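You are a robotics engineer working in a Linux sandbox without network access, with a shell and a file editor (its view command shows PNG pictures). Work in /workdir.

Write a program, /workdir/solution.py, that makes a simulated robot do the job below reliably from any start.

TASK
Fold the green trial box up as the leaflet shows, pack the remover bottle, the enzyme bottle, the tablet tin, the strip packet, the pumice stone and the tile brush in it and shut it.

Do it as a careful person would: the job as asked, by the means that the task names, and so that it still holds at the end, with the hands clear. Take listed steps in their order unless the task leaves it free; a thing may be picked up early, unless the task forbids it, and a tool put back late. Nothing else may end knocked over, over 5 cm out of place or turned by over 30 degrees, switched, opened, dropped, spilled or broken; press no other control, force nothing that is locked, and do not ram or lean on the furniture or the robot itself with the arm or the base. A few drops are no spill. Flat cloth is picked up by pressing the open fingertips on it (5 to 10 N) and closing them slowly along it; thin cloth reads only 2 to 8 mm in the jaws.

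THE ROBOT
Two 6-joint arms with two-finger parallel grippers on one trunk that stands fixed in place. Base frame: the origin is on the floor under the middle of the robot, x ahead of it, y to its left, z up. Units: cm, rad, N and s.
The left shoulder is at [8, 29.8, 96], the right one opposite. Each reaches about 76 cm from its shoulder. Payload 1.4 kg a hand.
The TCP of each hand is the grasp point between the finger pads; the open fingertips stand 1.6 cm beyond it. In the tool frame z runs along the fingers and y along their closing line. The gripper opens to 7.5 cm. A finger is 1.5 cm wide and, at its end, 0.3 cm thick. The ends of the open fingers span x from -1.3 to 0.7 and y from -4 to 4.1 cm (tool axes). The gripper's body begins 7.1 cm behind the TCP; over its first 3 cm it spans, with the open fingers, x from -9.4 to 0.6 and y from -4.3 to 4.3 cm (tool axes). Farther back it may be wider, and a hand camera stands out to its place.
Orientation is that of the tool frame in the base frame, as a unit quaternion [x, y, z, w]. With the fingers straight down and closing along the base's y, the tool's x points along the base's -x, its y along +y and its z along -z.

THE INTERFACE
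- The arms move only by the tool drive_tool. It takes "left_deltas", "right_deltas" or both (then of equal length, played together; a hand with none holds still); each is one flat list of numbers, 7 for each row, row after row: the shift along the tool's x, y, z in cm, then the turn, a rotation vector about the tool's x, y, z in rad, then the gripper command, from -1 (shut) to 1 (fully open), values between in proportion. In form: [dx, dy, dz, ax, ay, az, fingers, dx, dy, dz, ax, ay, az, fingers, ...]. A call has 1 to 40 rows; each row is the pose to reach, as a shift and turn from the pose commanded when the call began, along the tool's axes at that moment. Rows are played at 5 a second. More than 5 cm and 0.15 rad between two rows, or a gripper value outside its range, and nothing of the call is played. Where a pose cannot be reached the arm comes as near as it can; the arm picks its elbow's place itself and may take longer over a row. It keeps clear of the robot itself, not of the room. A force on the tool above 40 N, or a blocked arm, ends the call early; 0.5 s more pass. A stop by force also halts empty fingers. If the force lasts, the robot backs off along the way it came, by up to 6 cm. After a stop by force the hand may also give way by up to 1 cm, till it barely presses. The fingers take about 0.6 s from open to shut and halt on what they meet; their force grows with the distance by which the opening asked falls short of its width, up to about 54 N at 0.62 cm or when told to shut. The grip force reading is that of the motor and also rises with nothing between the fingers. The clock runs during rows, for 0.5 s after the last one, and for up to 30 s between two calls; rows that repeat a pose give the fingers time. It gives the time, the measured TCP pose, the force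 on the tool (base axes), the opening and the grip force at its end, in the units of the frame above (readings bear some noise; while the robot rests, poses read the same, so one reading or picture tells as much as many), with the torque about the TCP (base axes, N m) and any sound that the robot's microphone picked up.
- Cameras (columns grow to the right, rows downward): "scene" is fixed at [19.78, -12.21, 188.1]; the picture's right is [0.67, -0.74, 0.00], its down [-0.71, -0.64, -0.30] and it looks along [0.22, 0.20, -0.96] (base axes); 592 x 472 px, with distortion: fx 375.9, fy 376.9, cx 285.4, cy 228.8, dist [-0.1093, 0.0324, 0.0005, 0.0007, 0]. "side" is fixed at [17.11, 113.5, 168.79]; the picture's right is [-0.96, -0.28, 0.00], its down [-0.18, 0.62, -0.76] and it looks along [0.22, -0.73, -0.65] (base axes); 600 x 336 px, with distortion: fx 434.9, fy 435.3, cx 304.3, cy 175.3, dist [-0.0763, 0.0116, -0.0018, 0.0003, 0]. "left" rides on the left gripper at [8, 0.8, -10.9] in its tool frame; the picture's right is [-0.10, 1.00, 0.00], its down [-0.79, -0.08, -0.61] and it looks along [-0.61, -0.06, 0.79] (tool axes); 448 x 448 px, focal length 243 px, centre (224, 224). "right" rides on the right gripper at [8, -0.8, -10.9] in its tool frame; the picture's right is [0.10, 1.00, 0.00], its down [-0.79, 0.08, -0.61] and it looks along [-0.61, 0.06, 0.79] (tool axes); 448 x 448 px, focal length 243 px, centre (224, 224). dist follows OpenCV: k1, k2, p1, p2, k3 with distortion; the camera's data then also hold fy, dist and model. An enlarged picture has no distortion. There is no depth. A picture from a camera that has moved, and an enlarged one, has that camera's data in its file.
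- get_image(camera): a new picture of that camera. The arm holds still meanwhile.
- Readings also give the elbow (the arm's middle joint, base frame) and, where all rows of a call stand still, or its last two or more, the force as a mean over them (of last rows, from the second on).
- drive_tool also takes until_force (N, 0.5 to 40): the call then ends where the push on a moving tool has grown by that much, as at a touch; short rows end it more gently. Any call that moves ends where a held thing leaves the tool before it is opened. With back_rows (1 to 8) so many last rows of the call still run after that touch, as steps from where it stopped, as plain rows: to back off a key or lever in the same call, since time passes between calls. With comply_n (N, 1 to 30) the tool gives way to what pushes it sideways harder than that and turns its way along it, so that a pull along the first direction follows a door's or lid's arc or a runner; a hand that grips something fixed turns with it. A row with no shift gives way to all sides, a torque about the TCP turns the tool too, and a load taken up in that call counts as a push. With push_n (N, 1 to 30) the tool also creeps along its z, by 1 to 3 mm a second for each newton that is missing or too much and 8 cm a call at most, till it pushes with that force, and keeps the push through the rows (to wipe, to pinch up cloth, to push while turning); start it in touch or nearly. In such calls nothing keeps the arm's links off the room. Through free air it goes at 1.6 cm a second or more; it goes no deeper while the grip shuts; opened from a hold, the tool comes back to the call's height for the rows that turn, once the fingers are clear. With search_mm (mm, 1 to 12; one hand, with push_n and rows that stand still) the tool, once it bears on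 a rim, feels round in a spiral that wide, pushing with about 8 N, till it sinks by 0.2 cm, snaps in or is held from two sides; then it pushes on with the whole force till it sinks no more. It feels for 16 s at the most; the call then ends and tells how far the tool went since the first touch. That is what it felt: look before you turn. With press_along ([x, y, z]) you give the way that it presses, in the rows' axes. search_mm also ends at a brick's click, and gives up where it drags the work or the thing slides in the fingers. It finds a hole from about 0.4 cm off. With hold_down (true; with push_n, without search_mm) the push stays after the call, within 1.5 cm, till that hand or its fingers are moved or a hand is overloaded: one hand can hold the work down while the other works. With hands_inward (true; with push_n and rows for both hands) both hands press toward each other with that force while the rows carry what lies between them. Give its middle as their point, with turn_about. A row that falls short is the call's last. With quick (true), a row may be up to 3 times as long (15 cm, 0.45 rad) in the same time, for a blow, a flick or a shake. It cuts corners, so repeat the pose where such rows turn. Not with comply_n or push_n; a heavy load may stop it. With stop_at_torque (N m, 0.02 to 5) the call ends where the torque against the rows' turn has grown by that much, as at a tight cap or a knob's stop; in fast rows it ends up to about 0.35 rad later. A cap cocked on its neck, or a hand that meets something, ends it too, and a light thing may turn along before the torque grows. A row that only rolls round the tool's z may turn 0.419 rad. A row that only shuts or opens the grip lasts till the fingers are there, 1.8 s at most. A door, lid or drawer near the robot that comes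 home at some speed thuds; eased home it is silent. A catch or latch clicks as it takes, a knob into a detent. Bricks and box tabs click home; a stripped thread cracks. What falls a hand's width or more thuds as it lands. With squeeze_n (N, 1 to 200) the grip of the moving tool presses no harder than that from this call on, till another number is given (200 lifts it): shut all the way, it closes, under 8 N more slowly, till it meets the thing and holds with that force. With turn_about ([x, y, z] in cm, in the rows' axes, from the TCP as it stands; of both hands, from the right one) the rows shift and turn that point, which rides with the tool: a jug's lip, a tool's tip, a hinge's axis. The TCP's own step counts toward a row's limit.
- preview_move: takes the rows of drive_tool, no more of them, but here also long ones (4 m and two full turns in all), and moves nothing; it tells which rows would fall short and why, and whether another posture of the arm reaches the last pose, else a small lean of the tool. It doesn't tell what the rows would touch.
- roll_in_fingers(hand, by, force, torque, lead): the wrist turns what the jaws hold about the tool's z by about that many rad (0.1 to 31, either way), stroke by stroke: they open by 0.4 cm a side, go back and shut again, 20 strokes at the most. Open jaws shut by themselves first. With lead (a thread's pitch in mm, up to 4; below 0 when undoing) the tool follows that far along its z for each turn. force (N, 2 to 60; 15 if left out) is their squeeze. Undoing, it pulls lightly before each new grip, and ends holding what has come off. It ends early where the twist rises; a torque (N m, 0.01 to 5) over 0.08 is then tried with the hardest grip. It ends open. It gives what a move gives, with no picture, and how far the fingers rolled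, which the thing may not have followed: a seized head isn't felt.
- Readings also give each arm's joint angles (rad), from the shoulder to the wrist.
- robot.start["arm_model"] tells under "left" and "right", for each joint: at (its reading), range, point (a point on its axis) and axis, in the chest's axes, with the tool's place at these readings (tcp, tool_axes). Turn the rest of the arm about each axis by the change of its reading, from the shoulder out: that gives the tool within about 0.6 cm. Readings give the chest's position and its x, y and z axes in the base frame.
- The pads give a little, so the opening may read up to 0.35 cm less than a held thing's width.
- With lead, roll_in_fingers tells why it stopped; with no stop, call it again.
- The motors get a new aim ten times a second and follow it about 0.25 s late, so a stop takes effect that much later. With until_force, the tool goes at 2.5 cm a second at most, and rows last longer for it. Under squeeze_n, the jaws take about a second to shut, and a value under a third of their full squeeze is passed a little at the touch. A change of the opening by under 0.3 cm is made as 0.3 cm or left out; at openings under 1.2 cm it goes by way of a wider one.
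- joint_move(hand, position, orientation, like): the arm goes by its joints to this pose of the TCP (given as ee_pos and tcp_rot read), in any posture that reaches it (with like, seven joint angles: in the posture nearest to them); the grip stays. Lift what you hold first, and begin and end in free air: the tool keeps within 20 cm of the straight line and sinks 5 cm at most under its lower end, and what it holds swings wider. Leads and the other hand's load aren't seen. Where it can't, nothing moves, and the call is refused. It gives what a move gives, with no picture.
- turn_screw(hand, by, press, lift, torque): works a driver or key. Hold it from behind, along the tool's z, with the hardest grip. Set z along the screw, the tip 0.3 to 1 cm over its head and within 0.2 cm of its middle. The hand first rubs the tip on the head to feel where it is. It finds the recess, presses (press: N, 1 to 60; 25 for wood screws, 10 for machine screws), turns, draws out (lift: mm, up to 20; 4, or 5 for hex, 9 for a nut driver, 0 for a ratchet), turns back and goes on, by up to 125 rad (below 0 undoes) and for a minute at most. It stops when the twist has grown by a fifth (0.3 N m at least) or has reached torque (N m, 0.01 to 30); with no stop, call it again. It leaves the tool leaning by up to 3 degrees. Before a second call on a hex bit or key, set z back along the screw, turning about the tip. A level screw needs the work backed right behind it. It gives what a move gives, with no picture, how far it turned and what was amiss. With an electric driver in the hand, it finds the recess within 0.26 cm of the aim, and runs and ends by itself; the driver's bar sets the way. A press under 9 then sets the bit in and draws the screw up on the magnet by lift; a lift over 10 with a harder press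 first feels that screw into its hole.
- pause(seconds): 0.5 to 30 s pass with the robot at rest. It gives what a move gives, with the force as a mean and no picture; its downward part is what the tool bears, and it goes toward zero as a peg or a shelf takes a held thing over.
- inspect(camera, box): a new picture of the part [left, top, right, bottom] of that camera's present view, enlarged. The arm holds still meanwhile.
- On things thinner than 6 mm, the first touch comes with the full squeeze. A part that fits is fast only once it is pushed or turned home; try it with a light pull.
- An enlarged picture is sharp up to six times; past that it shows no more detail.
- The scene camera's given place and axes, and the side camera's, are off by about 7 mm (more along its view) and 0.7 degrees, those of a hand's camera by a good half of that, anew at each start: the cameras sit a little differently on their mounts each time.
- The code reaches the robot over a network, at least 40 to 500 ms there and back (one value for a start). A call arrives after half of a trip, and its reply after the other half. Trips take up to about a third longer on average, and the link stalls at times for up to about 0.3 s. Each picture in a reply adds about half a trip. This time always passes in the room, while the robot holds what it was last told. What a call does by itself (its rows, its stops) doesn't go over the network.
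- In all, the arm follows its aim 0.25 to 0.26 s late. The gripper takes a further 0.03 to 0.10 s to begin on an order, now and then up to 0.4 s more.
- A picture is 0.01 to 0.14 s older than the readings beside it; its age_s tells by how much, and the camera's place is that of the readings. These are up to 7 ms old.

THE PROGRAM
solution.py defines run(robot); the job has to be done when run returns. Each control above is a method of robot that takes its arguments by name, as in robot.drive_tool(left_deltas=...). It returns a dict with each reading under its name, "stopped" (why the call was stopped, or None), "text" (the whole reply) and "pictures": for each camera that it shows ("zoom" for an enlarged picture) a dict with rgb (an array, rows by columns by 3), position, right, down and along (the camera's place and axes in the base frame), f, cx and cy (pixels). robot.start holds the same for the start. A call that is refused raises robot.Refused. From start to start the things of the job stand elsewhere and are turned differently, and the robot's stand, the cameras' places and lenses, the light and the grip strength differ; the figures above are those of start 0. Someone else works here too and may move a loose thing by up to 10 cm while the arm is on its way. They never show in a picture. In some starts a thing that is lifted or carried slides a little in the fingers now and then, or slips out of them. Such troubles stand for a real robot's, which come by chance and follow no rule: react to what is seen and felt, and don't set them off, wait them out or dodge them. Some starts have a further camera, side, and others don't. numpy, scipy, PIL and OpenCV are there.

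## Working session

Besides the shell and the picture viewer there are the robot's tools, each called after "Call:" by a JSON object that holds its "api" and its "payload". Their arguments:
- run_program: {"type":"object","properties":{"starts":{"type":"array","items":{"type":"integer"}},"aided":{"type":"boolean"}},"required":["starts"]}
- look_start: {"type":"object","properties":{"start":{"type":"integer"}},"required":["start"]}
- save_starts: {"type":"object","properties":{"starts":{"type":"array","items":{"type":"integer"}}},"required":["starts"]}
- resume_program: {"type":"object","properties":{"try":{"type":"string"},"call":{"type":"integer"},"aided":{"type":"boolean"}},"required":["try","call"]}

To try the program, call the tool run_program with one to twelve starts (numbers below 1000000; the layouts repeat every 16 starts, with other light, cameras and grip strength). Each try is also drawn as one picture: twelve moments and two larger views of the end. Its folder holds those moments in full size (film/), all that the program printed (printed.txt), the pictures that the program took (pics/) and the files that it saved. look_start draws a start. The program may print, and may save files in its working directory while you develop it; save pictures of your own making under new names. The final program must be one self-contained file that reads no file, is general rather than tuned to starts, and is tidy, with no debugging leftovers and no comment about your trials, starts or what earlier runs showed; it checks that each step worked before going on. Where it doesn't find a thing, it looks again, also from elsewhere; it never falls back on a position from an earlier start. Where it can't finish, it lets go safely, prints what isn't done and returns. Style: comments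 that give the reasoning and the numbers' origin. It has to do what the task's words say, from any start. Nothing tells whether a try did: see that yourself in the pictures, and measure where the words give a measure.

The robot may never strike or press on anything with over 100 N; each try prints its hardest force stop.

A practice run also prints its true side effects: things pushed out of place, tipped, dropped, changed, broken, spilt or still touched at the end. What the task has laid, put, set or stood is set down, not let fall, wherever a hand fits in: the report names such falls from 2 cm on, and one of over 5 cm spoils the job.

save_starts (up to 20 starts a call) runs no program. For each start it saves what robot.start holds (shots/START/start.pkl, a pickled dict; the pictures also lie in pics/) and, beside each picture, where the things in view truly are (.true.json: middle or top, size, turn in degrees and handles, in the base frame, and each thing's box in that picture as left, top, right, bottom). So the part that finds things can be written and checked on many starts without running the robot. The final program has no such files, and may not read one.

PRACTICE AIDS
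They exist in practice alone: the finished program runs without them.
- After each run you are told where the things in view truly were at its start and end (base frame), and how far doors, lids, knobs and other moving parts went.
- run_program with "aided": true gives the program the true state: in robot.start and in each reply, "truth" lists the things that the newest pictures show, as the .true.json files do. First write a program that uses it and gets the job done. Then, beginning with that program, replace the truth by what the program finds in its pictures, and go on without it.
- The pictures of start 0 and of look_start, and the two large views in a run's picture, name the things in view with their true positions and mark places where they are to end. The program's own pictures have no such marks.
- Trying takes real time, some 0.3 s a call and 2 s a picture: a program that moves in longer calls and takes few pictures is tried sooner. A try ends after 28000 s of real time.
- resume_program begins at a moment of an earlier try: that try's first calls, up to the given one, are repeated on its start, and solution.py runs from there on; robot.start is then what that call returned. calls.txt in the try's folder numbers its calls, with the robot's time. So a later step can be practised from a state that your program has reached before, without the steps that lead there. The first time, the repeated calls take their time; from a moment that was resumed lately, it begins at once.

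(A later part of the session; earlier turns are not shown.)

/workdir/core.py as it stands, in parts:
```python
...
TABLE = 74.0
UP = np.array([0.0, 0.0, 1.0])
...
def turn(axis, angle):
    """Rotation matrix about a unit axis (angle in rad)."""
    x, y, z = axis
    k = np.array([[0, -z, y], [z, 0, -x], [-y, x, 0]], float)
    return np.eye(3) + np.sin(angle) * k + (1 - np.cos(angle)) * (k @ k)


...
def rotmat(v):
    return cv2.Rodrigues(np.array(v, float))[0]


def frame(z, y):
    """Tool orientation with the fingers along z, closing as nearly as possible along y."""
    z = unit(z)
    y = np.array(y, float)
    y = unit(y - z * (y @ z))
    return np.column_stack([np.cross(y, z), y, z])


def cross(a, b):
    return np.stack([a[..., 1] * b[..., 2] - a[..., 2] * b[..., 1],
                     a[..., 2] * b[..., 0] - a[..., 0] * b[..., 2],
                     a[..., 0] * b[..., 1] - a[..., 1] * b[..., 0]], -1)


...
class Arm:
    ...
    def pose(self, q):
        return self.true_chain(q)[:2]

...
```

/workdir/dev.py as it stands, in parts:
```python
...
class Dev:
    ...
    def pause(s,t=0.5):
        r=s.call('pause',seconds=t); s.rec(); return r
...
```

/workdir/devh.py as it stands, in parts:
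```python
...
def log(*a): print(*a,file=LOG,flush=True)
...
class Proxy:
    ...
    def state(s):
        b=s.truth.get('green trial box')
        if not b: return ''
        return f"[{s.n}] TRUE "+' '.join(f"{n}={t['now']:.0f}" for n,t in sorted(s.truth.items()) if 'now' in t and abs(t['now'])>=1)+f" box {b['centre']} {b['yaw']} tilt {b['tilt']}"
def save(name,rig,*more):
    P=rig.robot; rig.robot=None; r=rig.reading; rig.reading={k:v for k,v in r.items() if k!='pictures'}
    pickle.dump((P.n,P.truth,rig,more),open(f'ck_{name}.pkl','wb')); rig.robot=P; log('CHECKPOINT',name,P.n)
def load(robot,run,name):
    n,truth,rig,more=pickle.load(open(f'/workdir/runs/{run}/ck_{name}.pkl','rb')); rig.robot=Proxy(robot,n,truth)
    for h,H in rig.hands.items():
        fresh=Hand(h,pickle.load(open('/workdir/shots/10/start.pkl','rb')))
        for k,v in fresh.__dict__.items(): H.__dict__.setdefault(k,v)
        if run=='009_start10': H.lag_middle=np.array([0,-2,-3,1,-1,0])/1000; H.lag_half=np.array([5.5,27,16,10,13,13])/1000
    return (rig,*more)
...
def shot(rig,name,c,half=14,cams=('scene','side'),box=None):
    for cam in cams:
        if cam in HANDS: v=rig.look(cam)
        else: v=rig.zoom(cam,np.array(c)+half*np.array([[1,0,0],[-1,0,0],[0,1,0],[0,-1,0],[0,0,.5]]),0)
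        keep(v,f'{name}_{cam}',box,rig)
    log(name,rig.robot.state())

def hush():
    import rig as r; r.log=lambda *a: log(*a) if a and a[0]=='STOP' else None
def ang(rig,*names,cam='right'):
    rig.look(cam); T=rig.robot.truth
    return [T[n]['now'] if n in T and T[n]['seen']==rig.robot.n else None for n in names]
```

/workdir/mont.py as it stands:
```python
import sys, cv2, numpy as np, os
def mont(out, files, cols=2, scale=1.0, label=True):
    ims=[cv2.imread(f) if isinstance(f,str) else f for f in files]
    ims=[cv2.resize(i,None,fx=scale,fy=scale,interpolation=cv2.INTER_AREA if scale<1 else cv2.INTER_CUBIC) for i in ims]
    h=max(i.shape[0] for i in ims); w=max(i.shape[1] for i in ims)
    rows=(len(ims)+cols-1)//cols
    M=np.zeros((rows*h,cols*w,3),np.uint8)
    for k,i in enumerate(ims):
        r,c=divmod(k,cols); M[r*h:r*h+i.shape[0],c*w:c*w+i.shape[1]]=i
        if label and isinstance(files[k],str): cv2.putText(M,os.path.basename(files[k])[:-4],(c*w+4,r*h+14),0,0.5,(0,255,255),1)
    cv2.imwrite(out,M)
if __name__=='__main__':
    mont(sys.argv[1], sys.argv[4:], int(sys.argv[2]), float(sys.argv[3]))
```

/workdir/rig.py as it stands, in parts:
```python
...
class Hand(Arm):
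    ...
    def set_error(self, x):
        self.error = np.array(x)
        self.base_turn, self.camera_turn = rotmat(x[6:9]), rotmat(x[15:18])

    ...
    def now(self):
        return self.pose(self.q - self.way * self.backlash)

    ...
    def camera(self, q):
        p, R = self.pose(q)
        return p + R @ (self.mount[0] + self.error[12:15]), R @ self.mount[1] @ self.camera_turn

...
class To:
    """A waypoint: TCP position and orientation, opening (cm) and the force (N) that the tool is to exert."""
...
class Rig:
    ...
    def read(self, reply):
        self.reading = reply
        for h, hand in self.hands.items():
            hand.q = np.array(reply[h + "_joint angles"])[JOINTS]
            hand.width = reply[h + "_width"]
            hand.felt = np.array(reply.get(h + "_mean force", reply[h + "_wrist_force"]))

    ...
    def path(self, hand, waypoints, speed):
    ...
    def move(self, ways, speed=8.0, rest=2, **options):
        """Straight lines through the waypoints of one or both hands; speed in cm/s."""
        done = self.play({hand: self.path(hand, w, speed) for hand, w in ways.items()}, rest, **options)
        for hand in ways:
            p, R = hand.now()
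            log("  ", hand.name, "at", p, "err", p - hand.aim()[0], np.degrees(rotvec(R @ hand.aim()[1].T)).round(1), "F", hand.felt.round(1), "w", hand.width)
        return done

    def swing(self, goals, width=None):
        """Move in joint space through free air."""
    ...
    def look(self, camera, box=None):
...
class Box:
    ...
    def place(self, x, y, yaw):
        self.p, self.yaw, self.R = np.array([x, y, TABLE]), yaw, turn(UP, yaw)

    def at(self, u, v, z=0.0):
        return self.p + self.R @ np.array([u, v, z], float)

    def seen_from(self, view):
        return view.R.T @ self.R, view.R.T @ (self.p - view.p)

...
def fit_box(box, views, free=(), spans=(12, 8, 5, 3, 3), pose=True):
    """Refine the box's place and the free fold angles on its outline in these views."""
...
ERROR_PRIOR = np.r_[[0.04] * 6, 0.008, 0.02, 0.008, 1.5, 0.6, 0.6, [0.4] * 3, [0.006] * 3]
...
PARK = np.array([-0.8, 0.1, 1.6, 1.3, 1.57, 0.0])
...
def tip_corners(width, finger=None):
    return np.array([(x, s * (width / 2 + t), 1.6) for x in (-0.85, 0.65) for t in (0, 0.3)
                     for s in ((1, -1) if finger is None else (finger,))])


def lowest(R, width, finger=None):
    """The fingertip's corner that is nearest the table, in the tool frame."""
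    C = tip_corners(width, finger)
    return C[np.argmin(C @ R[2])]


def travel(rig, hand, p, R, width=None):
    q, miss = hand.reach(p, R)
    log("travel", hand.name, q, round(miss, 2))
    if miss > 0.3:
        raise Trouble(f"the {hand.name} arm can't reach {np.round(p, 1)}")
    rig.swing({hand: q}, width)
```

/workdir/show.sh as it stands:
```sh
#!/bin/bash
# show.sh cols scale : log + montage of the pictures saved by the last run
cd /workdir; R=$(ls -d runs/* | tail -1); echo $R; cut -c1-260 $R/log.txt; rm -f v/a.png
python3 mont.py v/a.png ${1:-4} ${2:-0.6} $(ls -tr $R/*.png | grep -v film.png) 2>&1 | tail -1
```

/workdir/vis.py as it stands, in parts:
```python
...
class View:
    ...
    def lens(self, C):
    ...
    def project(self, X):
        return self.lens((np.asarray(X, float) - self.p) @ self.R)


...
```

Call:
{"api": "resume_program", "payload": {"try": "017_start10", "call": 108, "aided": true}}

```text
start 10: the program ran to its end; ended at 256 s after 20 calls; force stops 0; side effects: trial box is still touched; picture: runs/018_start10/film.png
truly, at the start (base frame, cm): green trial box middle [35.3, -3.2, 74.1], turned -3.0 degrees; remover bottle middle [20.6, -25.1, 75.1], turned 98.0 degrees; green trial box inside top [35.3, -3.0, 74.3], turned -3.0 degrees; enzyme bottle middle [29.5, -32.4, 75.1], turned 48.0 degrees; tablet tin middle [58.4, -28.1, 75.1], turned 80.0 degrees; strip packet middle [35.9, 50.6, 75.0], turned 174.0 degrees; pumice stone middle [30.2, 43.3, 75.1], turned 57.0 degrees; tile brush middle [49.2, 33.8, 75.1], turned 117.0 degrees; green trial box front wall middle [34.6, -15.0, 74.1], turned to -0.0 degrees (shut 90.0, open 0.0); green trial box wall top middle [34.4, -18.0, 74.1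], turned to -0.0 degrees (shut 90.0, open 0.0); green trial box left front ear middle [21.8, -14.1, 74.1], turned to -0.0 degrees (shut 90.0, open 0.0); green trial box inner wall middle [34.3, -20.9, 74.1], turned to -0.0 degrees (shut 90.0, open 0.0); green trial box left side middle [22.5, -2.4, 74.1], turned to 0.0 degrees (shut 90.0, open 0.0); green trial box right front ear middle [47.4, -15.6, 74.1], turned to -0.0 degrees (shut 90.0, open 0.0); green trial box right side middle [48.1, -3.9, 74.1], turned to 0.0 degrees (shut 90.0, open 0.0); green trial box back wall middle [36.0, 8.6, 74.1], turned to -0.0 degrees (shut 90.0, open 0.0)
truly, at the end (base frame, cm): green trial box middle [35.2, -3.2, 74.1], turned -4.0 degrees; remover bottle middle [20.6, -25.1, 75.1], turned 98.0 degrees; green trial box inside top [35.2, -3.0, 74.3], turned -4.0 degrees; enzyme bottle middle [29.5, -32.4, 75.1], turned 48.0 degrees; tablet tin middle [58.4, -28.1, 75.1], turned 80.0 degrees; strip packet middle [35.9, 50.6, 75.0], turned 174.0 degrees; pumice stone middle [30.2, 43.3, 75.1], turned 57.0 degrees; tile brush middle [49.2, 33.8, 75.1], turned 117.0 degrees; green trial box right front ear middle [45.0, -15.6, 76.8], turned to -0.6 degrees (shut 90.0, open 0.0); green trial box right side middle [45.7, -3.9, 76.8], turned to 81.4 degrees (shut 90.0, open 0.0); green trial box left side middle [22.4, -2.4, 74.2], turned to 0.1 degrees (shut 90.0, open 0.0); green trial box front wall middle [34.5, -15.0, 74.2], turned to 0.0 degrees (shut 90.0, open 0.0); green trial box back wall middle [36.0, 8.6, 74.1], turned to 0.1 degrees (shut 90.0, open 0.0); green trial box wall top middle [34.3, -18.0, 74.2], turned to -0.0 degrees (shut 90.0, open 0.0); green trial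 box left front ear middle [21.7, -14.1, 74.2], turned to 0.0 degrees (shut 90.0, open 0.0); green trial box inner wall middle [34.1, -20.9, 74.2], turned to -0.0 degrees (shut 90.0, open 0.0)
truly, parts that move: green trial box front wall turns from 90 (shut) to 0 (open) degrees: -0 at the start, -0 to -0 on the way, 0 at the end; green trial box wall top turns from 90 (shut) to 0 (open) degrees: -0 at the start, -0 to -0 on the way, -0 at the end; green trial box left front ear turns from 90 (shut) to 0 (open) degrees: -0 at the start, -0 to -0 on the way, 0 at the end; green trial box inner wall turns from 90 (shut) to 0 (open) degrees: -0 at the start, -0 to -0 on the way, -0 at the end; green trial box left side turns from 90 (shut) to 0 (open) degrees: 0 at the start, 0 to 0.1 on the way, 0.1 at the end; green trial box right front ear turns from 90 (shut) to 0 (open) degrees: -0 at the start, -11.5 to -0 on the way, -0.6 at the end; green trial box right side turns from 90 (shut) to 0 (open) degrees: 0 at the start, 0 to 139.8 on the way, 81.4 at the end; green trial box back wall turns from 90 (shut) to 0 (open) degrees: -0 at the start, -0 to 0.1 on the way, 0.1 at the end
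```

```bash
cd /workdir && ./show.sh 4 0.6
```

```text
runs/018_start10
135 [ 7.62 -7.93  2.79] [ 5.49 -1.72  2.07] [-3.  5.  0. -5. 13. -8.] [134.1, -0.0, 0.0]
back [12.18 -7.65  3.51] [-2.57 -0.41  0.45] [ -1.  11. -14.  12.  14.  -1.] [70.8, -0.0, 0.0]
150 [ 7.1  -7.85  3.04] [ 3.47 -1.98  6.85] [ -8. -21.  -2.  12.   1.  -4.] [137.5, -5.3, 0.0]
back [12.03 -7.46  3.63] [-2.94 -0.06  0.48] [-1.  0.  5. -2.  2. -2.] [76.9, -1.0, 0.0]
165 [ 7.57 -7.7   2.34] [ 1.28 -3.04 12.3 ] [-10. -19. -16.   3.   8.  -7.] [139.8, -10.4, 0.0]
back [12.08 -7.49  3.56] [-2.69 -0.4  -0.12] [  1.  -1.   8. -10.   9.   5.] [80.2, -0.5, 0.0]
178 [ 8.42 -7.1   1.75] [ 0.88 -3.12 12.84] [-11. -26. -13. -39.  -0.  -6.] [139.4, -11.3, 0.0]
flat [124] TRUE far=139 far front ear=-10 box [35.2, -3.2, 74.1] -4.0 tilt 0
back [12.02 -7.35  3.63] [-2.86 -0.3  -0.08] [ 3.  7. -9.  9.  6. -1.] [81.4, -0.6, 0.0]
CHECKPOINT end 126
end [128] TRUE far=81 box [35.2, -3.2, 74.1] -4.0 tilt 0
```

View /workdir/v/a.png

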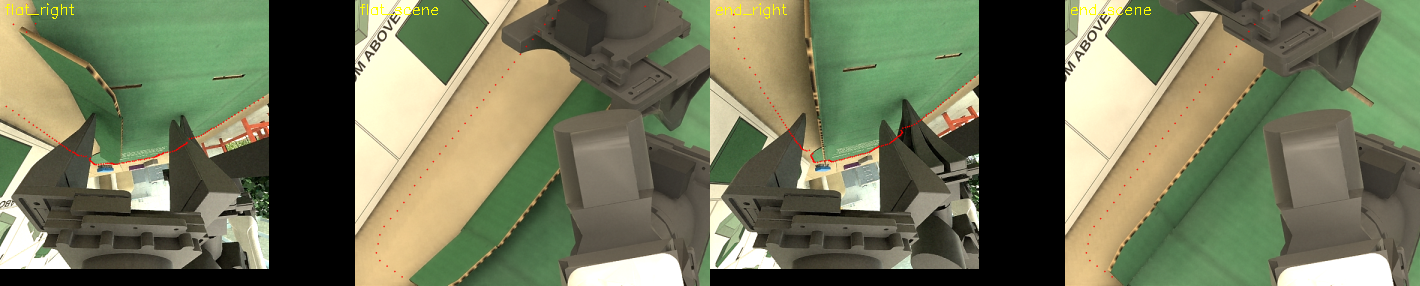

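```bash
cd /workdir && cat > solution.py <<'E'
import sys; sys.path.insert(0,'/workdir')
from devh import *
def run(robot):
    rig,box,R,lo,h0=load(robot,'017_start10','end'); L,Rh=rig.left,rig.right; B=box.R; hush()
    n=-B[:,0]; v=-7.5
    P=lambda u,h: box.at(u,v,h+h0)-R@lo
    tip=lambda: B.T@(Rh.now()[0]+Rh.now()[1]@lo-box.p)-h0*UP
    def lg(t): log(t,rig.reading['t'],tip(),Rh.felt,ang(rig,'far','far front ear','front'))
    def arc(a,T,r=4.0,rows=1):
        a=np.radians(a); tan=n*np.sin(a)+UP*np.cos(a)
        return To(P(10.15+r*np.cos(a),r*np.sin(a)+.25),force=tan*T,rows=rows)
    for top,wait in ((118,0),(118,0),(118,0),(118,25),(118,25),(130,0),(130,25),(145,0),(145,25),(145,25)):
        rig.move({Rh:[arc(a,5) for a in np.linspace(90,top,6)]},speed=6)
        if wait: rig.robot.pause(seconds=wait)
        lg((top,wait))
        rig.move({Rh:[arc(a,0) for a in np.linspace(top-10,50,6)]},speed=6); lg('   back')
E
```

```text
(no output)
```

Call:
{"api": "resume_program", "payload": {"try": "017_start10", "call": 108, "aided": true}}

```text
start 10: the program ran to its end; ended at 404 s after 45 calls; force stops 0; side effects: trial box is still touched; picture: runs/019_start10/film.png
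truly, at the start (base frame, cm): green trial box middle [35.3, -3.2, 74.1], turned -3.0 degrees; remover bottle middle [20.6, -25.1, 75.1], turned 98.0 degrees; green trial box inside top [35.3, -3.0, 74.3], turned -3.0 degrees; enzyme bottle middle [29.5, -32.4, 75.1], turned 48.0 degrees; tablet tin middle [58.4, -28.1, 75.1], turned 80.0 degrees; strip packet middle [35.9, 50.6, 75.0], turned 174.0 degrees; pumice stone middle [30.2, 43.3, 75.1], turned 57.0 degrees; tile brush middle [49.2, 33.8, 75.1], turned 117.0 degrees; green trial box front wall middle [34.6, -15.0, 74.1], turned to -0.0 degrees (shut 90.0, open 0.0); green trial box wall top middle [34.4, -18.0, 74.1], turned to -0.0 degrees (shut 90.0, open 0.0); green trial box left front ear middle [21.8, -14.1, 74.1], turned to -0.0 degrees (shut 90.0, open 0.0); green trial box inner wall middle [34.3, -20.9, 74.1], turned to -0.0 degrees (shut 90.0, open 0.0); green trial box left side middle [22.5, -2.4, 74.1], turned to 0.0 degrees (shut 90.0, open 0.0); green trial box right front ear middle [47.4, -15.6, 74.1], turned to -0.0 degrees (shut 90.0, open 0.0); green trial box right side middle [48.1, -3.9, 74.1], turned to 0.0 degrees (shut 90.0, open 0.0); green trial box back wall middle [36.0, 8.6, 74.1], turned to -0.0 degrees (shut 90.0, open 0.0)
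truly, at the end (base frame, cm): green trial box middle [35.2, -3.2, 74.1], turned -4.0 degrees; remover bottle middle [20.6, -25.1, 75.1], turned 98.0 degrees; green trial box inside top [35.2, -3.0, 74.3], turned -4.0 degrees; enzyme bottle middle [29.5, -32.4, 75.1], turned 48.0 degrees; strip packet middle [35.9, 50.6, 75.0], turned 174.0 degrees; pumice stone middle [30.2, 43.3, 75.1], turned 57.0 degrees; tile brush middle [49.2, 33.8, 75.1], turned 117.0 degrees; green trial box right front ear middle [45.0, -15.6, 76.8], turned to -0.9 degrees (shut 90.0, open 0.0); green trial box right side middle [45.7, -3.9, 76.8], turned to 81.7 degrees (shut 90.0, open 0.0); green trial box left side middle [22.4, -2.4, 74.2], turned to 0.1 degrees (shut 90.0, open 0.0); green trial box front wall middle [34.4, -15.0, 74.2], turned to 0.0 degrees (shut 90.0, open 0.0); green trial box back wall middle [35.9, 8.6, 74.1], turned to 0.1 degrees (shut 90.0, open 0.0); green trial box wall top middle [34.2, -18.0, 74.2], turned to -0.0 degrees (shut 90.0, open 0.0); green trial box left front ear middle [21.6, -14.1, 74.2], turned to 0.0 degrees (shut 90.0, open 0.0); green trial box inner wall middle [34.0, -20.9, 74.2], turned to -0.0 degrees (shut 90.0, open 0.0); green trial box left back ear middle [23.1, 9.4, 74.2], turned to 0.1 degrees (shut 90.0, open 0.0)
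truly, parts that move: green trial box front wall turns from 90 (shut) to 0 (open) degrees: -0 at the start, -0 to -0 on the way, 0 at the end; green trial box wall top turns from 90 (shut) to 0 (open) degrees: -0 at the start, -0 to -0 on the way, -0 at the end; green trial box left front ear turns from 90 (shut) to 0 (open) degrees: -0 at the start, -0 to -0 on the way, 0 at the end; green trial box inner wall turns from 90 (shut) to 0 (open) degrees: -0 at the start, -0 to -0 on the way, -0 at the end; green trial box left side turns from 90 (shut) to 0 (open) degrees: 0 at the start, 0 to 0.1 on the way, 0.1 at the end; green trial box right front ear turns from 90 (shut) to 0 (open) degrees: -0 at the start, -5.5 to -0 on the way, -0.9 at the end; green trial box right side turns from 90 (shut) to 0 (open) degrees: 0 at the start, 0 to 137.3 on the way, 81.7 at the end; green trial box back wall turns from 90 (shut) to 0 (open) degrees: -0 at the start, -0 to 0.1 on the way, 0.1 at the end
```

```bash
cd /workdir && ./show.sh 4 0.6
```

```text
runs/019_start10
(118, 0) 228.9 [ 8.24 -7.93  3.35] [ 6.21 -1.51 -0.12] [122.5, -0.0, 0.0]
   back 231.2 [12.7  -7.64  3.29] [-2.47 -0.12  0.33] [66.0, -0.0, 0.0]
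(118, 0) 233.8 [ 7.78 -7.79  3.44] [ 6.04 -0.67  0.22] [127.5, -0.0, 0.0]
   back 236.1 [12.78 -7.49  3.27] [-2.31 -0.43  0.28] [69.9, -0.0, 0.0]
(118, 0) 238.8 [ 7.66 -8.    3.26] [ 5.73 -0.83  0.54] [129.3, -0.0, 0.0]
   back 241.1 [12.76 -7.55  3.17] [-2.19 -0.33  0.62] [72.5, -0.0, 0.0]
(118, 25) 243.7 [ 7.38 -7.92  3.34] [ 5.4  -0.86  0.29] [133.2, -0.0, 0.0]
   back 271.6 [12.64 -7.4   3.31] [-2.82 -0.19  0.05] [79.1, -0.0, 0.0]
(118, 25) 274.2 [ 7.24 -7.96  3.28] [ 5.44 -0.68  0.3 ] [134.1, -0.0, 0.0]
   back 302.3 [12.65 -7.55  3.25] [-2.65 -0.29  0.23] [79.7, -0.0, 0.0]
(130, 0) 304.9 [ 7.08 -7.98  3.2 ] [ 5.33 -1.22  2.46] [135.2, -1.5, 0.0]
   back 307.2 [12.62 -7.49  3.09] [-2.32 -0.28  0.26] [80.0, -1.3, 0.0]
(130, 25) 310.0 [ 7.14 -7.99  3.22] [ 4.68 -1.69  2.4 ] [135.4, -2.0, 0.0]
   back 337.8 [12.53 -7.57  3.04] [-2.6  -0.26  0.17] [80.5, -1.3, 0.0]
(145, 0) 340.5 [ 6.98 -7.9   3.18] [ 3.92 -2.1   5.59] [137.2, -4.8, 0.0]
   back 342.7 [12.77 -7.35  3.3 ] [-2.31 -0.17  0.38] [81.0, -0.8, 0.0]
(145, 25) 345.4 [ 7.02 -7.93  3.19] [ 3.81 -1.94  5.55] [137.3, -5.5, 0.0]
   back 373.3 [12.59 -7.57  3.12] [-2.55 -0.07 -0.18] [81.7, -0.9, 0.0]
(145, 25) 375.9 [ 7.02 -7.84  3.16] [ 4.16 -1.91  5.47] [137.2, -5.3, 0.0]
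   back 403.8 [12.76 -7.54  3.25] [-2.43 -0.55  0.01] [81.7, -0.9, 0.0]
ValueError: max() iterable argument is empty
```

```bash
cd /workdir
grep -n calibrated runs/009_start10/log.txt; cat an.py; ls runs/009_start10/pics | head -8
python3 - <<'E'
import cv2,glob,numpy as np
from mont import mont
ims=[]
for h in ('left','right'):
    fs=sorted(glob.glob(f'runs/009_start10/pics/*_{h}.png'))
    A=np.array([cv2.imread(f).astype(np.float32) for f in fs])
    A=A/np.median(A,axis=(1,2,3))[:,None,None,None]*110
    m=np.percentile(A,75,axis=0)
    ims.append(np.clip(m[170:330,80:370]*1.3,0,255).astype(np.uint8))
mont('v/a.png',ims,2,2.4)
E
```

```text
18:left calibrated 12 0.74 [ 0.01  0.02  0.01  0.03  0.01  0.03 -0.   -0.02 -0.    1.85  0.4  -0.34  0.79 -0.33 -0.64 -0.   -0.   -0.  ]
33:right calibrated 10 0.91 [-0.01  0.03  0.    0.01 -0.    0.01  0.01 -0.02 -0.    0.95  0.26 -0.52  0.1   0.06 -0.08 -0.01  0.    0.  ]
import pickle,sys
from rig import *
np.set_printoptions(precision=2,suppress=True,linewidth=220)
n,truth,rig,(box,)=pickle.load(open('runs/009_start10/ck_cal.pkl','rb')); H=rig.right
def tips(light,guess):
    out=[]
    for g in guess:
        x0,y0=int(g[0])-28,int(g[1])-28; w=cv2.resize(light[y0:y0+70,x0:x0+57],None,fx=4,fy=4,interpolation=cv2.INTER_CUBIC)
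        lo,hi=np.percentile(w,8),np.median(w[:40]); m=(w<(lo+hi)/2).astype(np.uint8)
        k,lab=cv2.connectedComponents(cv2.morphologyEx(m,cv2.MORPH_OPEN,np.ones((7,7),np.uint8)))
        l=np.bincount(lab[-1][lab[-1]>0],minlength=2).argmax(); ys,xs=np.nonzero(lab==l)
        if not len(ys): out.append([np.nan]*2); continue
        t=ys<ys.min()+6; out.append([x0+(xs[t].mean()+.5)/4-.5,y0+(ys.min())/4-.5])
    return np.array(out)
T=np.array([[.6,-3.9,1.6],[.6,3.9,1.6]])
for nm in 'abcd':
    v,b,tr,qs=pickle.load(open(f'runs/010_start10/{nm}_right.pkl','rb'))
    f=pnp(v,*box.seen_from(v)); Rc=box.R@f['R'].T; pc=box.p-Rc@f['t']
    p,R=H.pose(v.q); g=v.project(T@R.T+p); t=tips(v.light,g)
    tipc=(T@R.T+p-v.p)@v.R
    print(nm,v.q,f['n'],'dcam',pc-v.p,np.degrees(rotvec(Rc@v.R.T)),'tip box',(tipc[0]@Rc.T+pc-box.p)@box.R,(T[0]@R.T+p-box.p)@box.R,'px',(t-g).ravel())
D=[]
for s in range(16):
    st=pickle.load(open(f'shots/{s}/start.pkl','rb'))
    for h in HANDS:
        v=View(st['pictures'][h]); R=Rotation.from_quat(st[h+'_tcp_rot']).as_matrix(); g=v.project(T@R.T+st[h+'_ee_pos']); D.append((tips(v.light,g)-g).ravel())
D=np.array(D); print(np.nanmedian(D,0),np.nanstd(D,0)); print(np.nanmedian(D[::2],0),np.nanmedian(D[1::2],0))
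000_left.json
000_left.png
000_right.json
000_right.png
000_scene.json
000_scene.png
000_side.json
000_side.png
```

View /workdir/v/a.png

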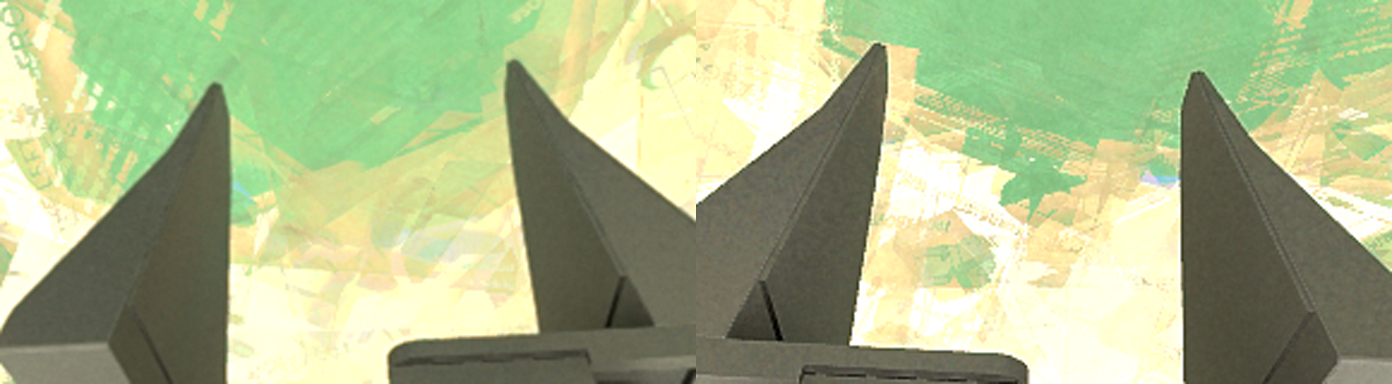

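```bash
cd /workdir && cat > an.py <<'E'
import pickle,sys,glob
from rig import *
np.set_printoptions(precision=2,suppress=True,linewidth=220)
n,truth,rig,(box,)=pickle.load(open('runs/009_start10/ck_cal.pkl','rb'))
def tips(light,guess):
    out=[]
    for g in guess:
        x0,y0=int(g[0])-28,int(g[1])-28; w=cv2.resize(light[y0:y0+70,x0:x0+57],None,fx=4,fy=4,interpolation=cv2.INTER_CUBIC)
        lo,hi=np.percentile(w,8),np.median(w[:40]); m=(w<(lo+hi)/2).astype(np.uint8)
        k,lab=cv2.connectedComponents(cv2.morphologyEx(m,cv2.MORPH_OPEN,np.ones((7,7),np.uint8)))
        l=np.bincount(lab[-1][lab[-1]>0],minlength=2).argmax(); ys,xs=np.nonzero(lab==l)
        if not len(ys): out.append([np.nan]*2); continue
        t=ys<ys.min()+6; out.append([x0+(xs[t].mean()+.5)/4-.5,y0+(ys.min())/4-.5])
    return np.array(out)
T=np.array([[.6,-3.9,1.6],[.6,3.9,1.6]])
D=[]
for s in range(16):
    st=pickle.load(open(f'shots/{s}/start.pkl','rb'))
    for h in HANDS:
        v=View(st['pictures'][h]); R=Rotation.from_quat(st[h+'_tcp_rot']).as_matrix(); g=v.project(T@R.T+st[h+'_ee_pos']); D.append((tips(v.light,g)-g).ravel())
D=np.array(D); print(np.nanmedian(D,0),np.nanstd(D,0)); print(np.nanmedian(D[::2],0),np.nanmedian(D[1::2],0)); print(np.sort(D[:,2]-D[:,0])); print(np.sort(D[:,1]+D[:,3])/2)
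for h,H in rig.hands.items():
    fs=sorted(glob.glob(f'runs/009_start10/pics/*_{h}.png'))
    A=np.array([cv2.imread(f).astype(np.float32).mean(2) for f in fs]); m=np.percentile(A,75,axis=0).astype(np.float32)
    v=H.shots[0][0]; proj=lambda e: v.lens((T-H.mount[0]-e[12:15])@(H.mount[1]@rotmat(e[15:18])))
    t=tips(m,proj(H.error*0)); print(h,'obs-nominal',(t-proj(H.error*0)).ravel(),'obs-cal',(t-proj(H.error)).ravel())
    lo=np.array([.65,-4.05,1.6]); q=np.array([0.3,1.02,1.,1.21,0.98,-1.17]); p0,R0=H.pose(q)
    def miss(x):
        H.set_error(x); out=[x/ERROR_PRIOR,((proj(x)+[0,2]-t)/0.5).ravel()]
        for view,q,X,goal,n in H.shots:
            p,R=H.camera(q); out.append(((view.lens((X-p)@R)-goal)*n).sum(1)*3/np.sqrt(len(X)))
        return np.concatenate(out)
    f=least_squares(miss,H.error,x_scale=ERROR_PRIOR); H.set_error(f.x); p,R=H.pose(q)
    print(f.x*([100]*9+[1]*6+[100]*3),'rms',np.sqrt((f.fun[22:]**2).sum()/9/len(H.shots)),'tip moves',p+R@lo-p0-R0@lo)
E
python3 an.py
```

```text
[-3.65  1.14 -0.77  2.25] [9.75 5.33 4.6  3.9 ]
[-1.37  2.98 -0.77  3.07] [-4.24  0.35 -0.73  1.15]
[-7.82 -7.68 -7.06 -5.13 -5.12 -3.84 -2.67 -1.81 -1.11 -0.49 -0.24 -0.08 -0.06  0.98  1.06  1.44  2.12  2.32  2.62  2.67  3.62  3.95  4.01  4.32  4.81  5.81  9.64 15.31 23.15 25.01 27.31 33.09]
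[-7.35 -4.58 -4.41 -3.17 -3.05 -2.   -1.91 -1.73 -1.39 -1.18 -0.31  0.04  0.5   0.54  0.66  1.66  1.88  2.21  2.39  2.69  3.07  3.12  3.78  3.79  4.36  5.01  5.45  6.2   6.57  7.41  9.56 12.02]
left obs-nominal [10.99  5.92  4.83  7.6 ] obs-cal [-0.19  1.94  1.57  2.55]
[ 0.8   1.22  1.01  3.22  0.98  2.97 -0.04 -1.47 -0.03  1.86  0.4  -0.3   0.77 -0.42 -0.59 -0.18  0.   -0.54] rms 0.75282143230445 tip moves [0.02 0.02 0.05]
right obs-nominal [-3.72  0.04 -1.23  1.04] obs-cal [-2.07  2.2   1.22  3.51]
[-0.53  2.36  0.43  0.6  -0.47  1.3   0.48 -1.86 -0.02  0.96  0.24 -0.42  0.09  0.07  0.05 -1.23  0.39 -0.01] rms 0.950804075347482 tip moves [-0.01 -0.02  0.1 ]
```

```bash
cd /workdir && cat > solution.py <<'E'
import sys; sys.path.insert(0,'/workdir')
from devh import *
def run(robot):
    rig,box=load(robot,'009_start10','cal'); B=box.R; hush()
    for H in (rig.right,rig.left):
      s=H.side
      for ax,ay,F in ((0,0,4),(0,0,15),(15,0,4),(30,0,4),(-15,0,4),(-35,0,4),(0,20,4),(0,-20,4),(30,18,4)):
        # ax>0: +x corner lowest
        R=B@frame([0,0,-1],[np.sin(s*.7),np.cos(.7),0])@turn([0,1,0],np.radians(-ax))@turn([1,0,0],np.radians(ay)); w=0 if ay==0 else 7.5
        lo=lowest(R,w); P=lambda h: box.at(3,s*3,h)-R@lo
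        try:
            travel(rig,H,P(4),R,w)
            rig.move({H:[To(P(1)),To(P(-.2),rows=4),To(force=[0,0,-F],rows=2)]})
        except Trouble as e: log(e); continue
        v=rig.look(H.name); f=pnp(v,*box.seen_from(v),spans=(15,12,8,5,3,3)); p,Rn=H.now()
        d=-Rn[2]
        if f:
            Rc=box.R@f['R'].T; pc=box.p-Rc@f['t']; tipc=(p+Rn@lo-v.p)@v.R; tv=tipc@Rc.T+pc
            log(H.name,ax,ay,F,'down',d,'model tip z',(p+Rn@lo)[2]-TABLE-CARD,'vision-model',tv-(p+Rn@lo),f['n'],round(f['rms'],2),H.felt)
        rig.move({H:[To(force=[0,0,0],rows=2),To(P(4))]})
      rig.swing({H:np.r_[H.goal[0],PARK[1:]]}); rig.swing({H:PARK})
E
```

```text
(no output)
```

Call:
{"api": "resume_program", "payload": {"try": "009_start10", "call": 56, "aided": true}}

```text
start 10: the program ran to its end; ended at 255 s after 64 calls; force stops 0; side effects: none; picture: runs/020_start10/film.png
truly, at the start (base frame, cm): green trial box middle [35.3, -3.2, 74.1], turned -3.0 degrees; remover bottle middle [20.6, -25.1, 75.1], turned 98.0 degrees; green trial box inside top [35.3, -3.0, 74.3], turned -3.0 degrees; enzyme bottle middle [29.5, -32.4, 75.1], turned 48.0 degrees; tablet tin middle [58.4, -28.1, 75.1], turned 80.0 degrees; strip packet middle [35.9, 50.6, 75.0], turned 174.0 degrees; pumice stone middle [30.2, 43.3, 75.1], turned 57.0 degrees; tile brush middle [49.2, 33.8, 75.1], turned 117.0 degrees; green trial box front wall middle [34.6, -15.0, 74.1], turned to -0.0 degrees (shut 90.0, open 0.0); green trial box wall top middle [34.4, -18.0, 74.1], turned to -0.0 degrees (shut 90.0, open 0.0); green trial box left front ear middle [21.8, -14.1, 74.1], turned to -0.0 degrees (shut 90.0, open 0.0); green trial box inner wall middle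 [34.3, -20.9, 74.1], turned to -0.0 degrees (shut 90.0, open 0.0); green trial box left side middle [22.5, -2.4, 74.1], turned to 0.0 degrees (shut 90.0, open 0.0); green trial box right front ear middle [47.4, -15.6, 74.1], turned to -0.0 degrees (shut 90.0, open 0.0); green trial box right side middle [48.1, -3.9, 74.1], turned to 0.0 degrees (shut 90.0, open 0.0); green trial box back wall middle [36.0, 8.6, 74.1], turned to -0.0 degrees (shut 90.0, open 0.0)
truly, at the end (base frame, cm): green trial box middle [35.3, -3.2, 74.1], turned -3.0 degrees; remover bottle middle [20.6, -25.1, 75.1], turned 98.0 degrees; green trial box inside top [35.3, -3.0, 74.3], turned -3.0 degrees; enzyme bottle middle [29.5, -32.4, 75.1], turned 48.0 degrees; tablet tin middle [58.4, -28.1, 75.1], turned 80.0 degrees; strip packet middle [35.9, 50.6, 75.0], turned 174.0 degrees; pumice stone middle [30.2, 43.3, 75.1], turned 57.0 degrees; tile brush middle [49.2, 33.8, 75.1], turned 117.0 degrees; green trial box lid flap middle [37.3, 30.8, 74.1], turned to 0.0 degrees (shut 90.0, open 0.0); green trial box left lid wing middle [24.9, 21.0, 74.2], turned to -0.0 degrees (shut 90.0, open 0.0); green trial box inner wall middle [34.3, -20.9, 74.2], turned to -0.0 degrees (shut 90.0, open 0.0); green trial box lid middle [36.6, 19.9, 74.2], turned to -0.0 degrees (shut 90.0, open 0.0); green trial box wall top middle [34.4, -18.0, 74.2], turned to -0.0 degrees (shut 90.0, open 0.0)
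truly, parts that move: green trial box front wall turns from 90 (shut) to 0 (open) degrees: -0 at the start, -0 to -0 on the way, 0 at the end; green trial box wall top turns from 90 (shut) to 0 (open) degrees: -0 at the start, -0 to -0 on the way, -0 at the end; green trial box left front ear turns from 90 (shut) to 0 (open) degrees: -0 at the start, -0 to -0 on the way, -0 at the end; green trial box inner wall turns from 90 (shut) to 0 (open) degrees: -0 at the start, -0 to -0 on the way, -0 at the end; green trial box left side turns from 90 (shut) to 0 (open) degrees: 0 at the start, 0 to 0 on the way, 0 at the end; green trial box right front ear turns from 90 (shut) to 0 (open) degrees: -0 at the start, -0 to -0 on the way, 0 at the end; green trial box right side turns from 90 (shut) to 0 (open) degrees: 0 at the start, 0 to 0 on the way, 0 at the end; green trial box back wall turns from 90 (shut) to 0 (open) degrees: -0 at the start, -0 to -0 on the way, 0 at the end
```

```bash
cd /workdir && ./show.sh 4 0.6
```

```text
runs/020_start10
right 0 0 4 down [-0.01  0.    1.  ] model tip z -0.6343681311147833 vision-model [0.04 0.64 0.28] 36 0.17 [-0.09  0.96  6.68]
right 0 0 15 down [-0.   -0.01  1.  ] model tip z -0.7504028777822072 vision-model [-0.14  0.65  0.51] 37 0.19 [ 1.73  0.45 19.17]
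right 15 0 4 down [ 0.25 -0.    0.97] model tip z -0.5755676714573639 vision-model [0.13 0.36 0.19] 43 0.21 [-0.27  0.52  6.48]
right 30 0 4 down [ 0.49 -0.    0.87] model tip z -0.6474443244668748 vision-model [ 0.17 -0.18  0.39] 69 0.16 [-1.   -1.08  8.93]
right -15 0 4 down [-0.26  0.    0.97] model tip z -0.6226087012962864 vision-model [ 0.2  -0.12  0.06] 15 0.07 [-0.42 -1.06  5.56]
the right arm can't reach [38.9 -6.  79.8]
right 0 20 4 down [-0.    0.34  0.94] model tip z -0.5420973922540497 vision-model [0.09 0.11 0.14] 50 0.19 [ 0.38 -0.2   4.38]
right 0 -20 4 down [-0.   -0.34  0.94] model tip z -0.6157749366582408 vision-model [-0.01  0.12  0.21] 70 0.22 [0.02 0.7  3.97]
right 30 18 4 down [0.49 0.27 0.83] model tip z -0.6385235153030351 vision-model [0.35 0.13 0.27] 55 0.2 [-1.12 -0.65  8.62]
left 0 0 4 down [-0.  0.  1.] model tip z -0.38320053174594193 vision-model [ 0.52 -0.8  -0.14] 32 0.28 [ 0.56 -1.28  7.88]
left 0 0 15 down [-0.01  0.    1.  ] model tip z -0.5778482817259487 vision-model [ 0.3  -0.21  0.31] 33 0.26 [ 1.76 -0.36 19.07]
left 15 0 4 down [ 0.25 -0.    0.97] model tip z -0.38104895181845677 vision-model [-0.03  0.35  0.29] 46 0.22 [0.9  0.36 6.62]
left 30 0 4 down [0.48 0.   0.88] model tip z -0.3933081961883289 vision-model [0.33 0.43 0.2 ] 53 0.21 [-1.87  1.88  9.82]
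the left arm can't reach [38.7  0.2 79.8]
the left arm can't reach [39.2 -0.3 79.8]
left 0 20 4 down [-0.    0.34  0.94] model tip z -0.37276851906513286 vision-model [ 0.   -0.02  0.13] 58 0.21 [-0.19 -0.15  5.61]
left 0 -20 4 down [-0.   -0.34  0.94] model tip z -0.35707681725931195 vision-model [-0.08  0.09  0.24] 58 0.27 [0.26 0.01 5.  ]
left 30 18 4 down [0.47 0.27 0.84] model tip z -0.5372500915731422 vision-model [ 0.28 -0.05  0.3 ] 65 0.19 [-1.85  1.53  9.9 ]
ValueError: max() iterable argument is empty
```

```bash
cd /workdir
python3 - <<'E'
import pickle,numpy as np
np.set_printoptions(precision=2,suppress=True,linewidth=200)
st=pickle.load(open('shots/10/start.pkl','rb'))
m=st['arm_model']['left']
for k in m: print(k,np.array(m[k]).tolist())
E
python3 mont.py v/a.png 2 1.1 runs/009_start10/pics/000_side.png runs/009_start10/pics/000_scene.png
```

```text
at [-0.66323, 0.08657, 0.0, 1.65265, 1.41145, 1.5783, -0.64944]
range [[-2.58309, 3.01942], [-1.53589, 2.05949], [0.0, 0.0], [0.03491, 3.05433], [-1.53589, 1.53589], [0.03491, 3.10669], [-2.05949, 2.05949]]
point [[6.0, 30.0, -4.09], [7.58, 31.23, 0.0], [7.58, 31.23, 0.0], [9.37, 32.63, 26.3], [29.2, 48.12, 28.11], [32.26, 50.52, 20.68], [29.11, 48.08, 17.18]]
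axis [[0.0, 0.0, -1.0], [-0.6156, 0.788, 0.0], [0.0, 0.0, 0.0], [-0.6156, 0.788, 0.0], [-0.6156, 0.788, 0.0], [0.788, 0.6156, -0.009], [0.0117, -0.0004, 0.9999]]
slides [False, False, False, False, False, False, False]
tcp [24.55, 48.03, 4.13]
tool_axes [[-0.9998, -0.0138, 0.0117], [-0.0138, 0.9999, 0.0006], [-0.0117, 0.0004, -0.9999]]
```

View /workdir/v/a.png

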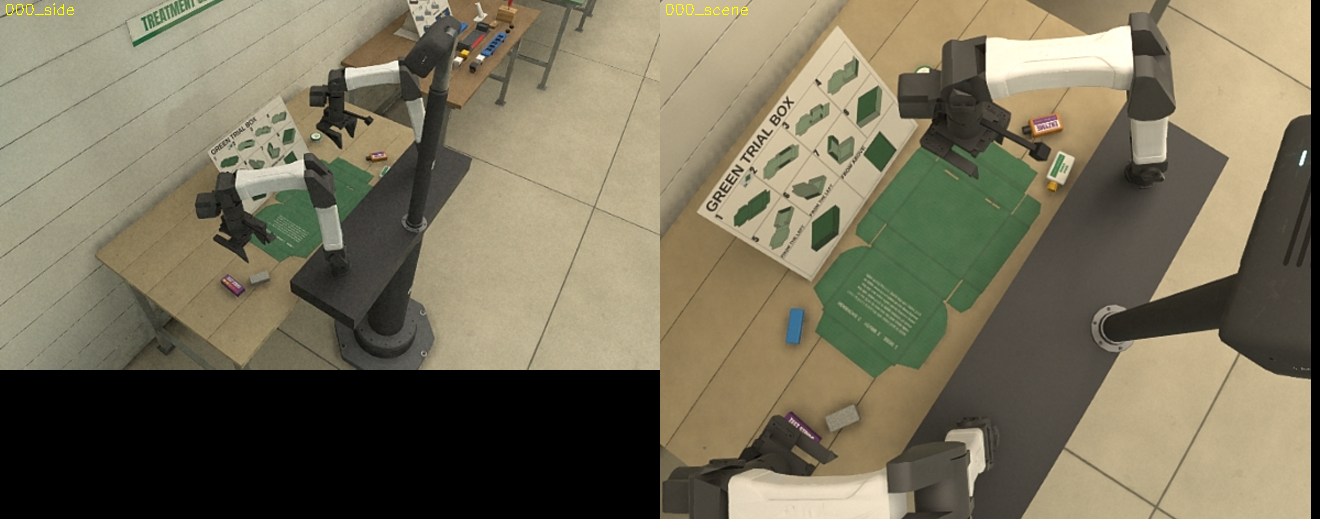

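```bash
cd /workdir && python3 - <<'E'
s=open('rig.py').read()
s=s.replace("s * (width / 2 + t), 1.6) for x in","s * (width / 2 + t), 1.3) for x in")
open('rig.py','w').write(s)
E
cat > fold.py <<'E'
from rig import *

U, V = np.array([1.0, 0, 0]), np.array([0, 1.0, 0])
rad = np.radians


class Finger:
    """A point of a hand, steered in the box's frame."""

    def __init__(self, rig, hand, box, R, width, point=None):
        self.rig, self.hand, self.box, self.R, self.width = rig, hand, box, R, width
        self.point = lowest(R, width) if point is None else np.array(point, float)

    def to(self, place, force=(0, 0, 0), rows=1, R=None, width=None, point=None):
        R = self.box.R @ (self.R if R is None else R)
        return To(self.box.at(*place) - R @ (self.point if point is None else point), R,
                  self.width if width is None else width, self.box.R @ np.array(force, float), rows)

    def where(self):
        p, R = self.hand.now()
        return self.box.R.T @ (p + R @ self.point - self.box.p)

    def travel(self, place):
        w = self.to(place)
        travel(self.rig, self.hand, w.p, w.R, w.width)

    def move(self, *waypoints, speed=8.0, **options):
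        return self.rig.move({self.hand: waypoints}, speed, **options)


def hold(rig, hand, box, u, v, force=22):
    finger = Finger(rig, hand, box, frame([0.15, -0.75 * hand.side, -1], [1, 0.3 * hand.side, 0] * np.array(hand.side)), 0)
    finger.travel((u, v, 10))
    finger.move(finger.to((u, v, 1)), finger.to((u, v, 0), rows=4), finger.to((u, v, 0), -force * UP, 3))
    return finger


def let_go(finger, height=10):
    u, v, _ = finger.where()
    finger.move(finger.to((u, v, 0.3), rows=3), finger.to((u, v, height)))


def ramp(out, lean, slant, flip):
    """Tool orientation with one pad facing the box as a ramp."""
    along = np.cross(UP, out)
    tilt = turn(along, rad(lean))
    return frame(tilt @ turn(out, rad(slant)) @ -UP, tilt @ out * flip)


def on_arc(hinge, out, angle, radius):
    return hinge + radius * (np.cos(rad(angle)) * out + np.sin(rad(angle)) * UP)


def tangent(out, angle):
    return np.cos(rad(angle)) * UP - np.sin(rad(angle)) * out


def touch_down(finger, place):
    finger.move(finger.to(place + UP), finger.to(place - 0.2 * UP, rows=4), finger.to(place - 0.2 * UP, -3 * UP, 2))
    return finger.where()[2]


def pry(finger, edge, out, push, rise, inward=0.0):
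    finger.travel(edge + out + 4 * UP)
    level = touch_down(finger, edge + out) * UP
    at = edge + level
    finger.move(finger.to(at, -3 * UP, 5), finger.to(at, -push * out - 3 * UP, 3), finger.to(at, -push * out, 2))
    log("  pushing", finger.where() - at)
    finger.move(finger.to(at + rise * UP - inward * out, -push * out, 12))
    log("  lifted", finger.where() - at)
    finger.move(finger.to(at + 0.4 * rise * UP, -0.6 * push * out, 4), finger.to(at + 0.4 * rise * UP, rows=3),
                finger.to(at + 0.4 * rise * UP + 1.2 * out), finger.to(at + 1.2 * out, -2 * UP, 5))
    return level


def raise_side(finger, hinge, out, level):
    hinge = hinge + level
    way = [finger.to(hinge + 4.95 * out, -2 * UP, 4), finger.to(hinge + 4.95 * out, -6 * out - 2 * UP, 2)]
    for angle, radius, lift in ((6, 4.9, 2), (12, 4.85, 2), (22, 4.7, 1.5), (35, 4.35, 1), (50, 4.0, 0.5), (68, 3.8, 0)):
        way.append(finger.to(on_arc(hinge, out, angle, radius), -5.5 * out + lift * UP, 2))
    way += [finger.to(on_arc(hinge, out, a, 4.0) + 0.25 * UP, 4.5 * tangent(out, a)) for a in range(85, 140, 9)]
    finger.move(*way)
    finger.rig.robot.pause(seconds=8)
    finger.move(*[finger.to(on_arc(hinge, out, a, 4.2) + 0.25 * UP) for a in range(125, 50, -14)])
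E
cat > solution.py <<'E'
import sys; sys.path.insert(0,'/workdir')
from devh import *
from fold import *
def refit(rig,box,cam):
    v=rig.look(cam); old=box.p.copy()
    T=rig.robot.truth
    box.angles={n:t['now'] for n,t in T.items() if 'now' in t}
    f=fit_box(box,[v],spans=(25,15,8,5,3,3)); log('fit',box.p,np.degrees(box.yaw),f and f['n'],rig.robot.state())
def run(robot):
    rig,box=load(robot,'009_start10','cal'); L,Rh=rig.left,rig.right; hush()
    h=hold(rig,L,box,-3,-1)
    u,v,z=h.where(); log(h.where())
    h.move(h.to((u-4,v+2,0),-22*UP-8*U+4*V),speed=3); h.move(h.to((u-4,v+2,0),-22*UP)); log('dragged',h.where())
    box.place(*box.at(*(h.where()-[u,v,z]))[:2],box.yaw); log(box.p)
    refit(rig,box,'scene'); refit(rig,box,'left')
    f=Finger(rig,Rh,box,ramp(U,18,30,-1),7.5)
    level=pry(f,15.3*U-7*V,U,12,3.0); log(level,ang(rig,'far'))
    raise_side(f,10.15*U-7*V,U,level); log(ang(rig,'far'))
    f.move(f.to((12,-7,10)))
    u,v,z=h.where(); 
    h.move(h.to((u+7,v,0),-22*UP+9*U),speed=3); h.move(h.to((u+7,v,0),-22*UP)); log('dragged',h.where())
    box.place(*box.at(*(h.where()-[u,v,z]))[:2],box.yaw); log(box.p)
    let_go(h); refit(rig,box,'left')
    save('far',rig,box)
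    f=Finger(rig,L,box,ramp(-U,18,30,-1),7.5); f.travel((-16,7,10))
    h=hold(rig,Rh,box,3,-1)
    level=pry(f,-15.3*U+7*V,-U,12,3.0); log(level,ang(rig,'near',cam='left'))
    raise_side(f,-10.15*U+7*V,-U,level); log(ang(rig,'near',cam='left'))
    f.move(f.to((-12,7,10)))
    refit(rig,box,'left')
    save('sides',rig,box)
    shot(rig,'end',box.at(0,0),24,['left','scene','side'],box)
E
python3 - <<'E'
import sys; sys.path.insert(0,'/workdir')
from fold import *
np.set_printoptions(precision=2,suppress=True)
print(ramp(U,18,30,-1)); print(ramp(-U,18,30,-1))
E
```

```text
[[-0.15 -0.95 -0.27]
 [-0.87  0.    0.5 ]
 [-0.48  0.31 -0.82]]
[[ 0.15  0.95  0.27]
 [ 0.87 -0.   -0.5 ]
 [-0.48  0.31 -0.82]]
```

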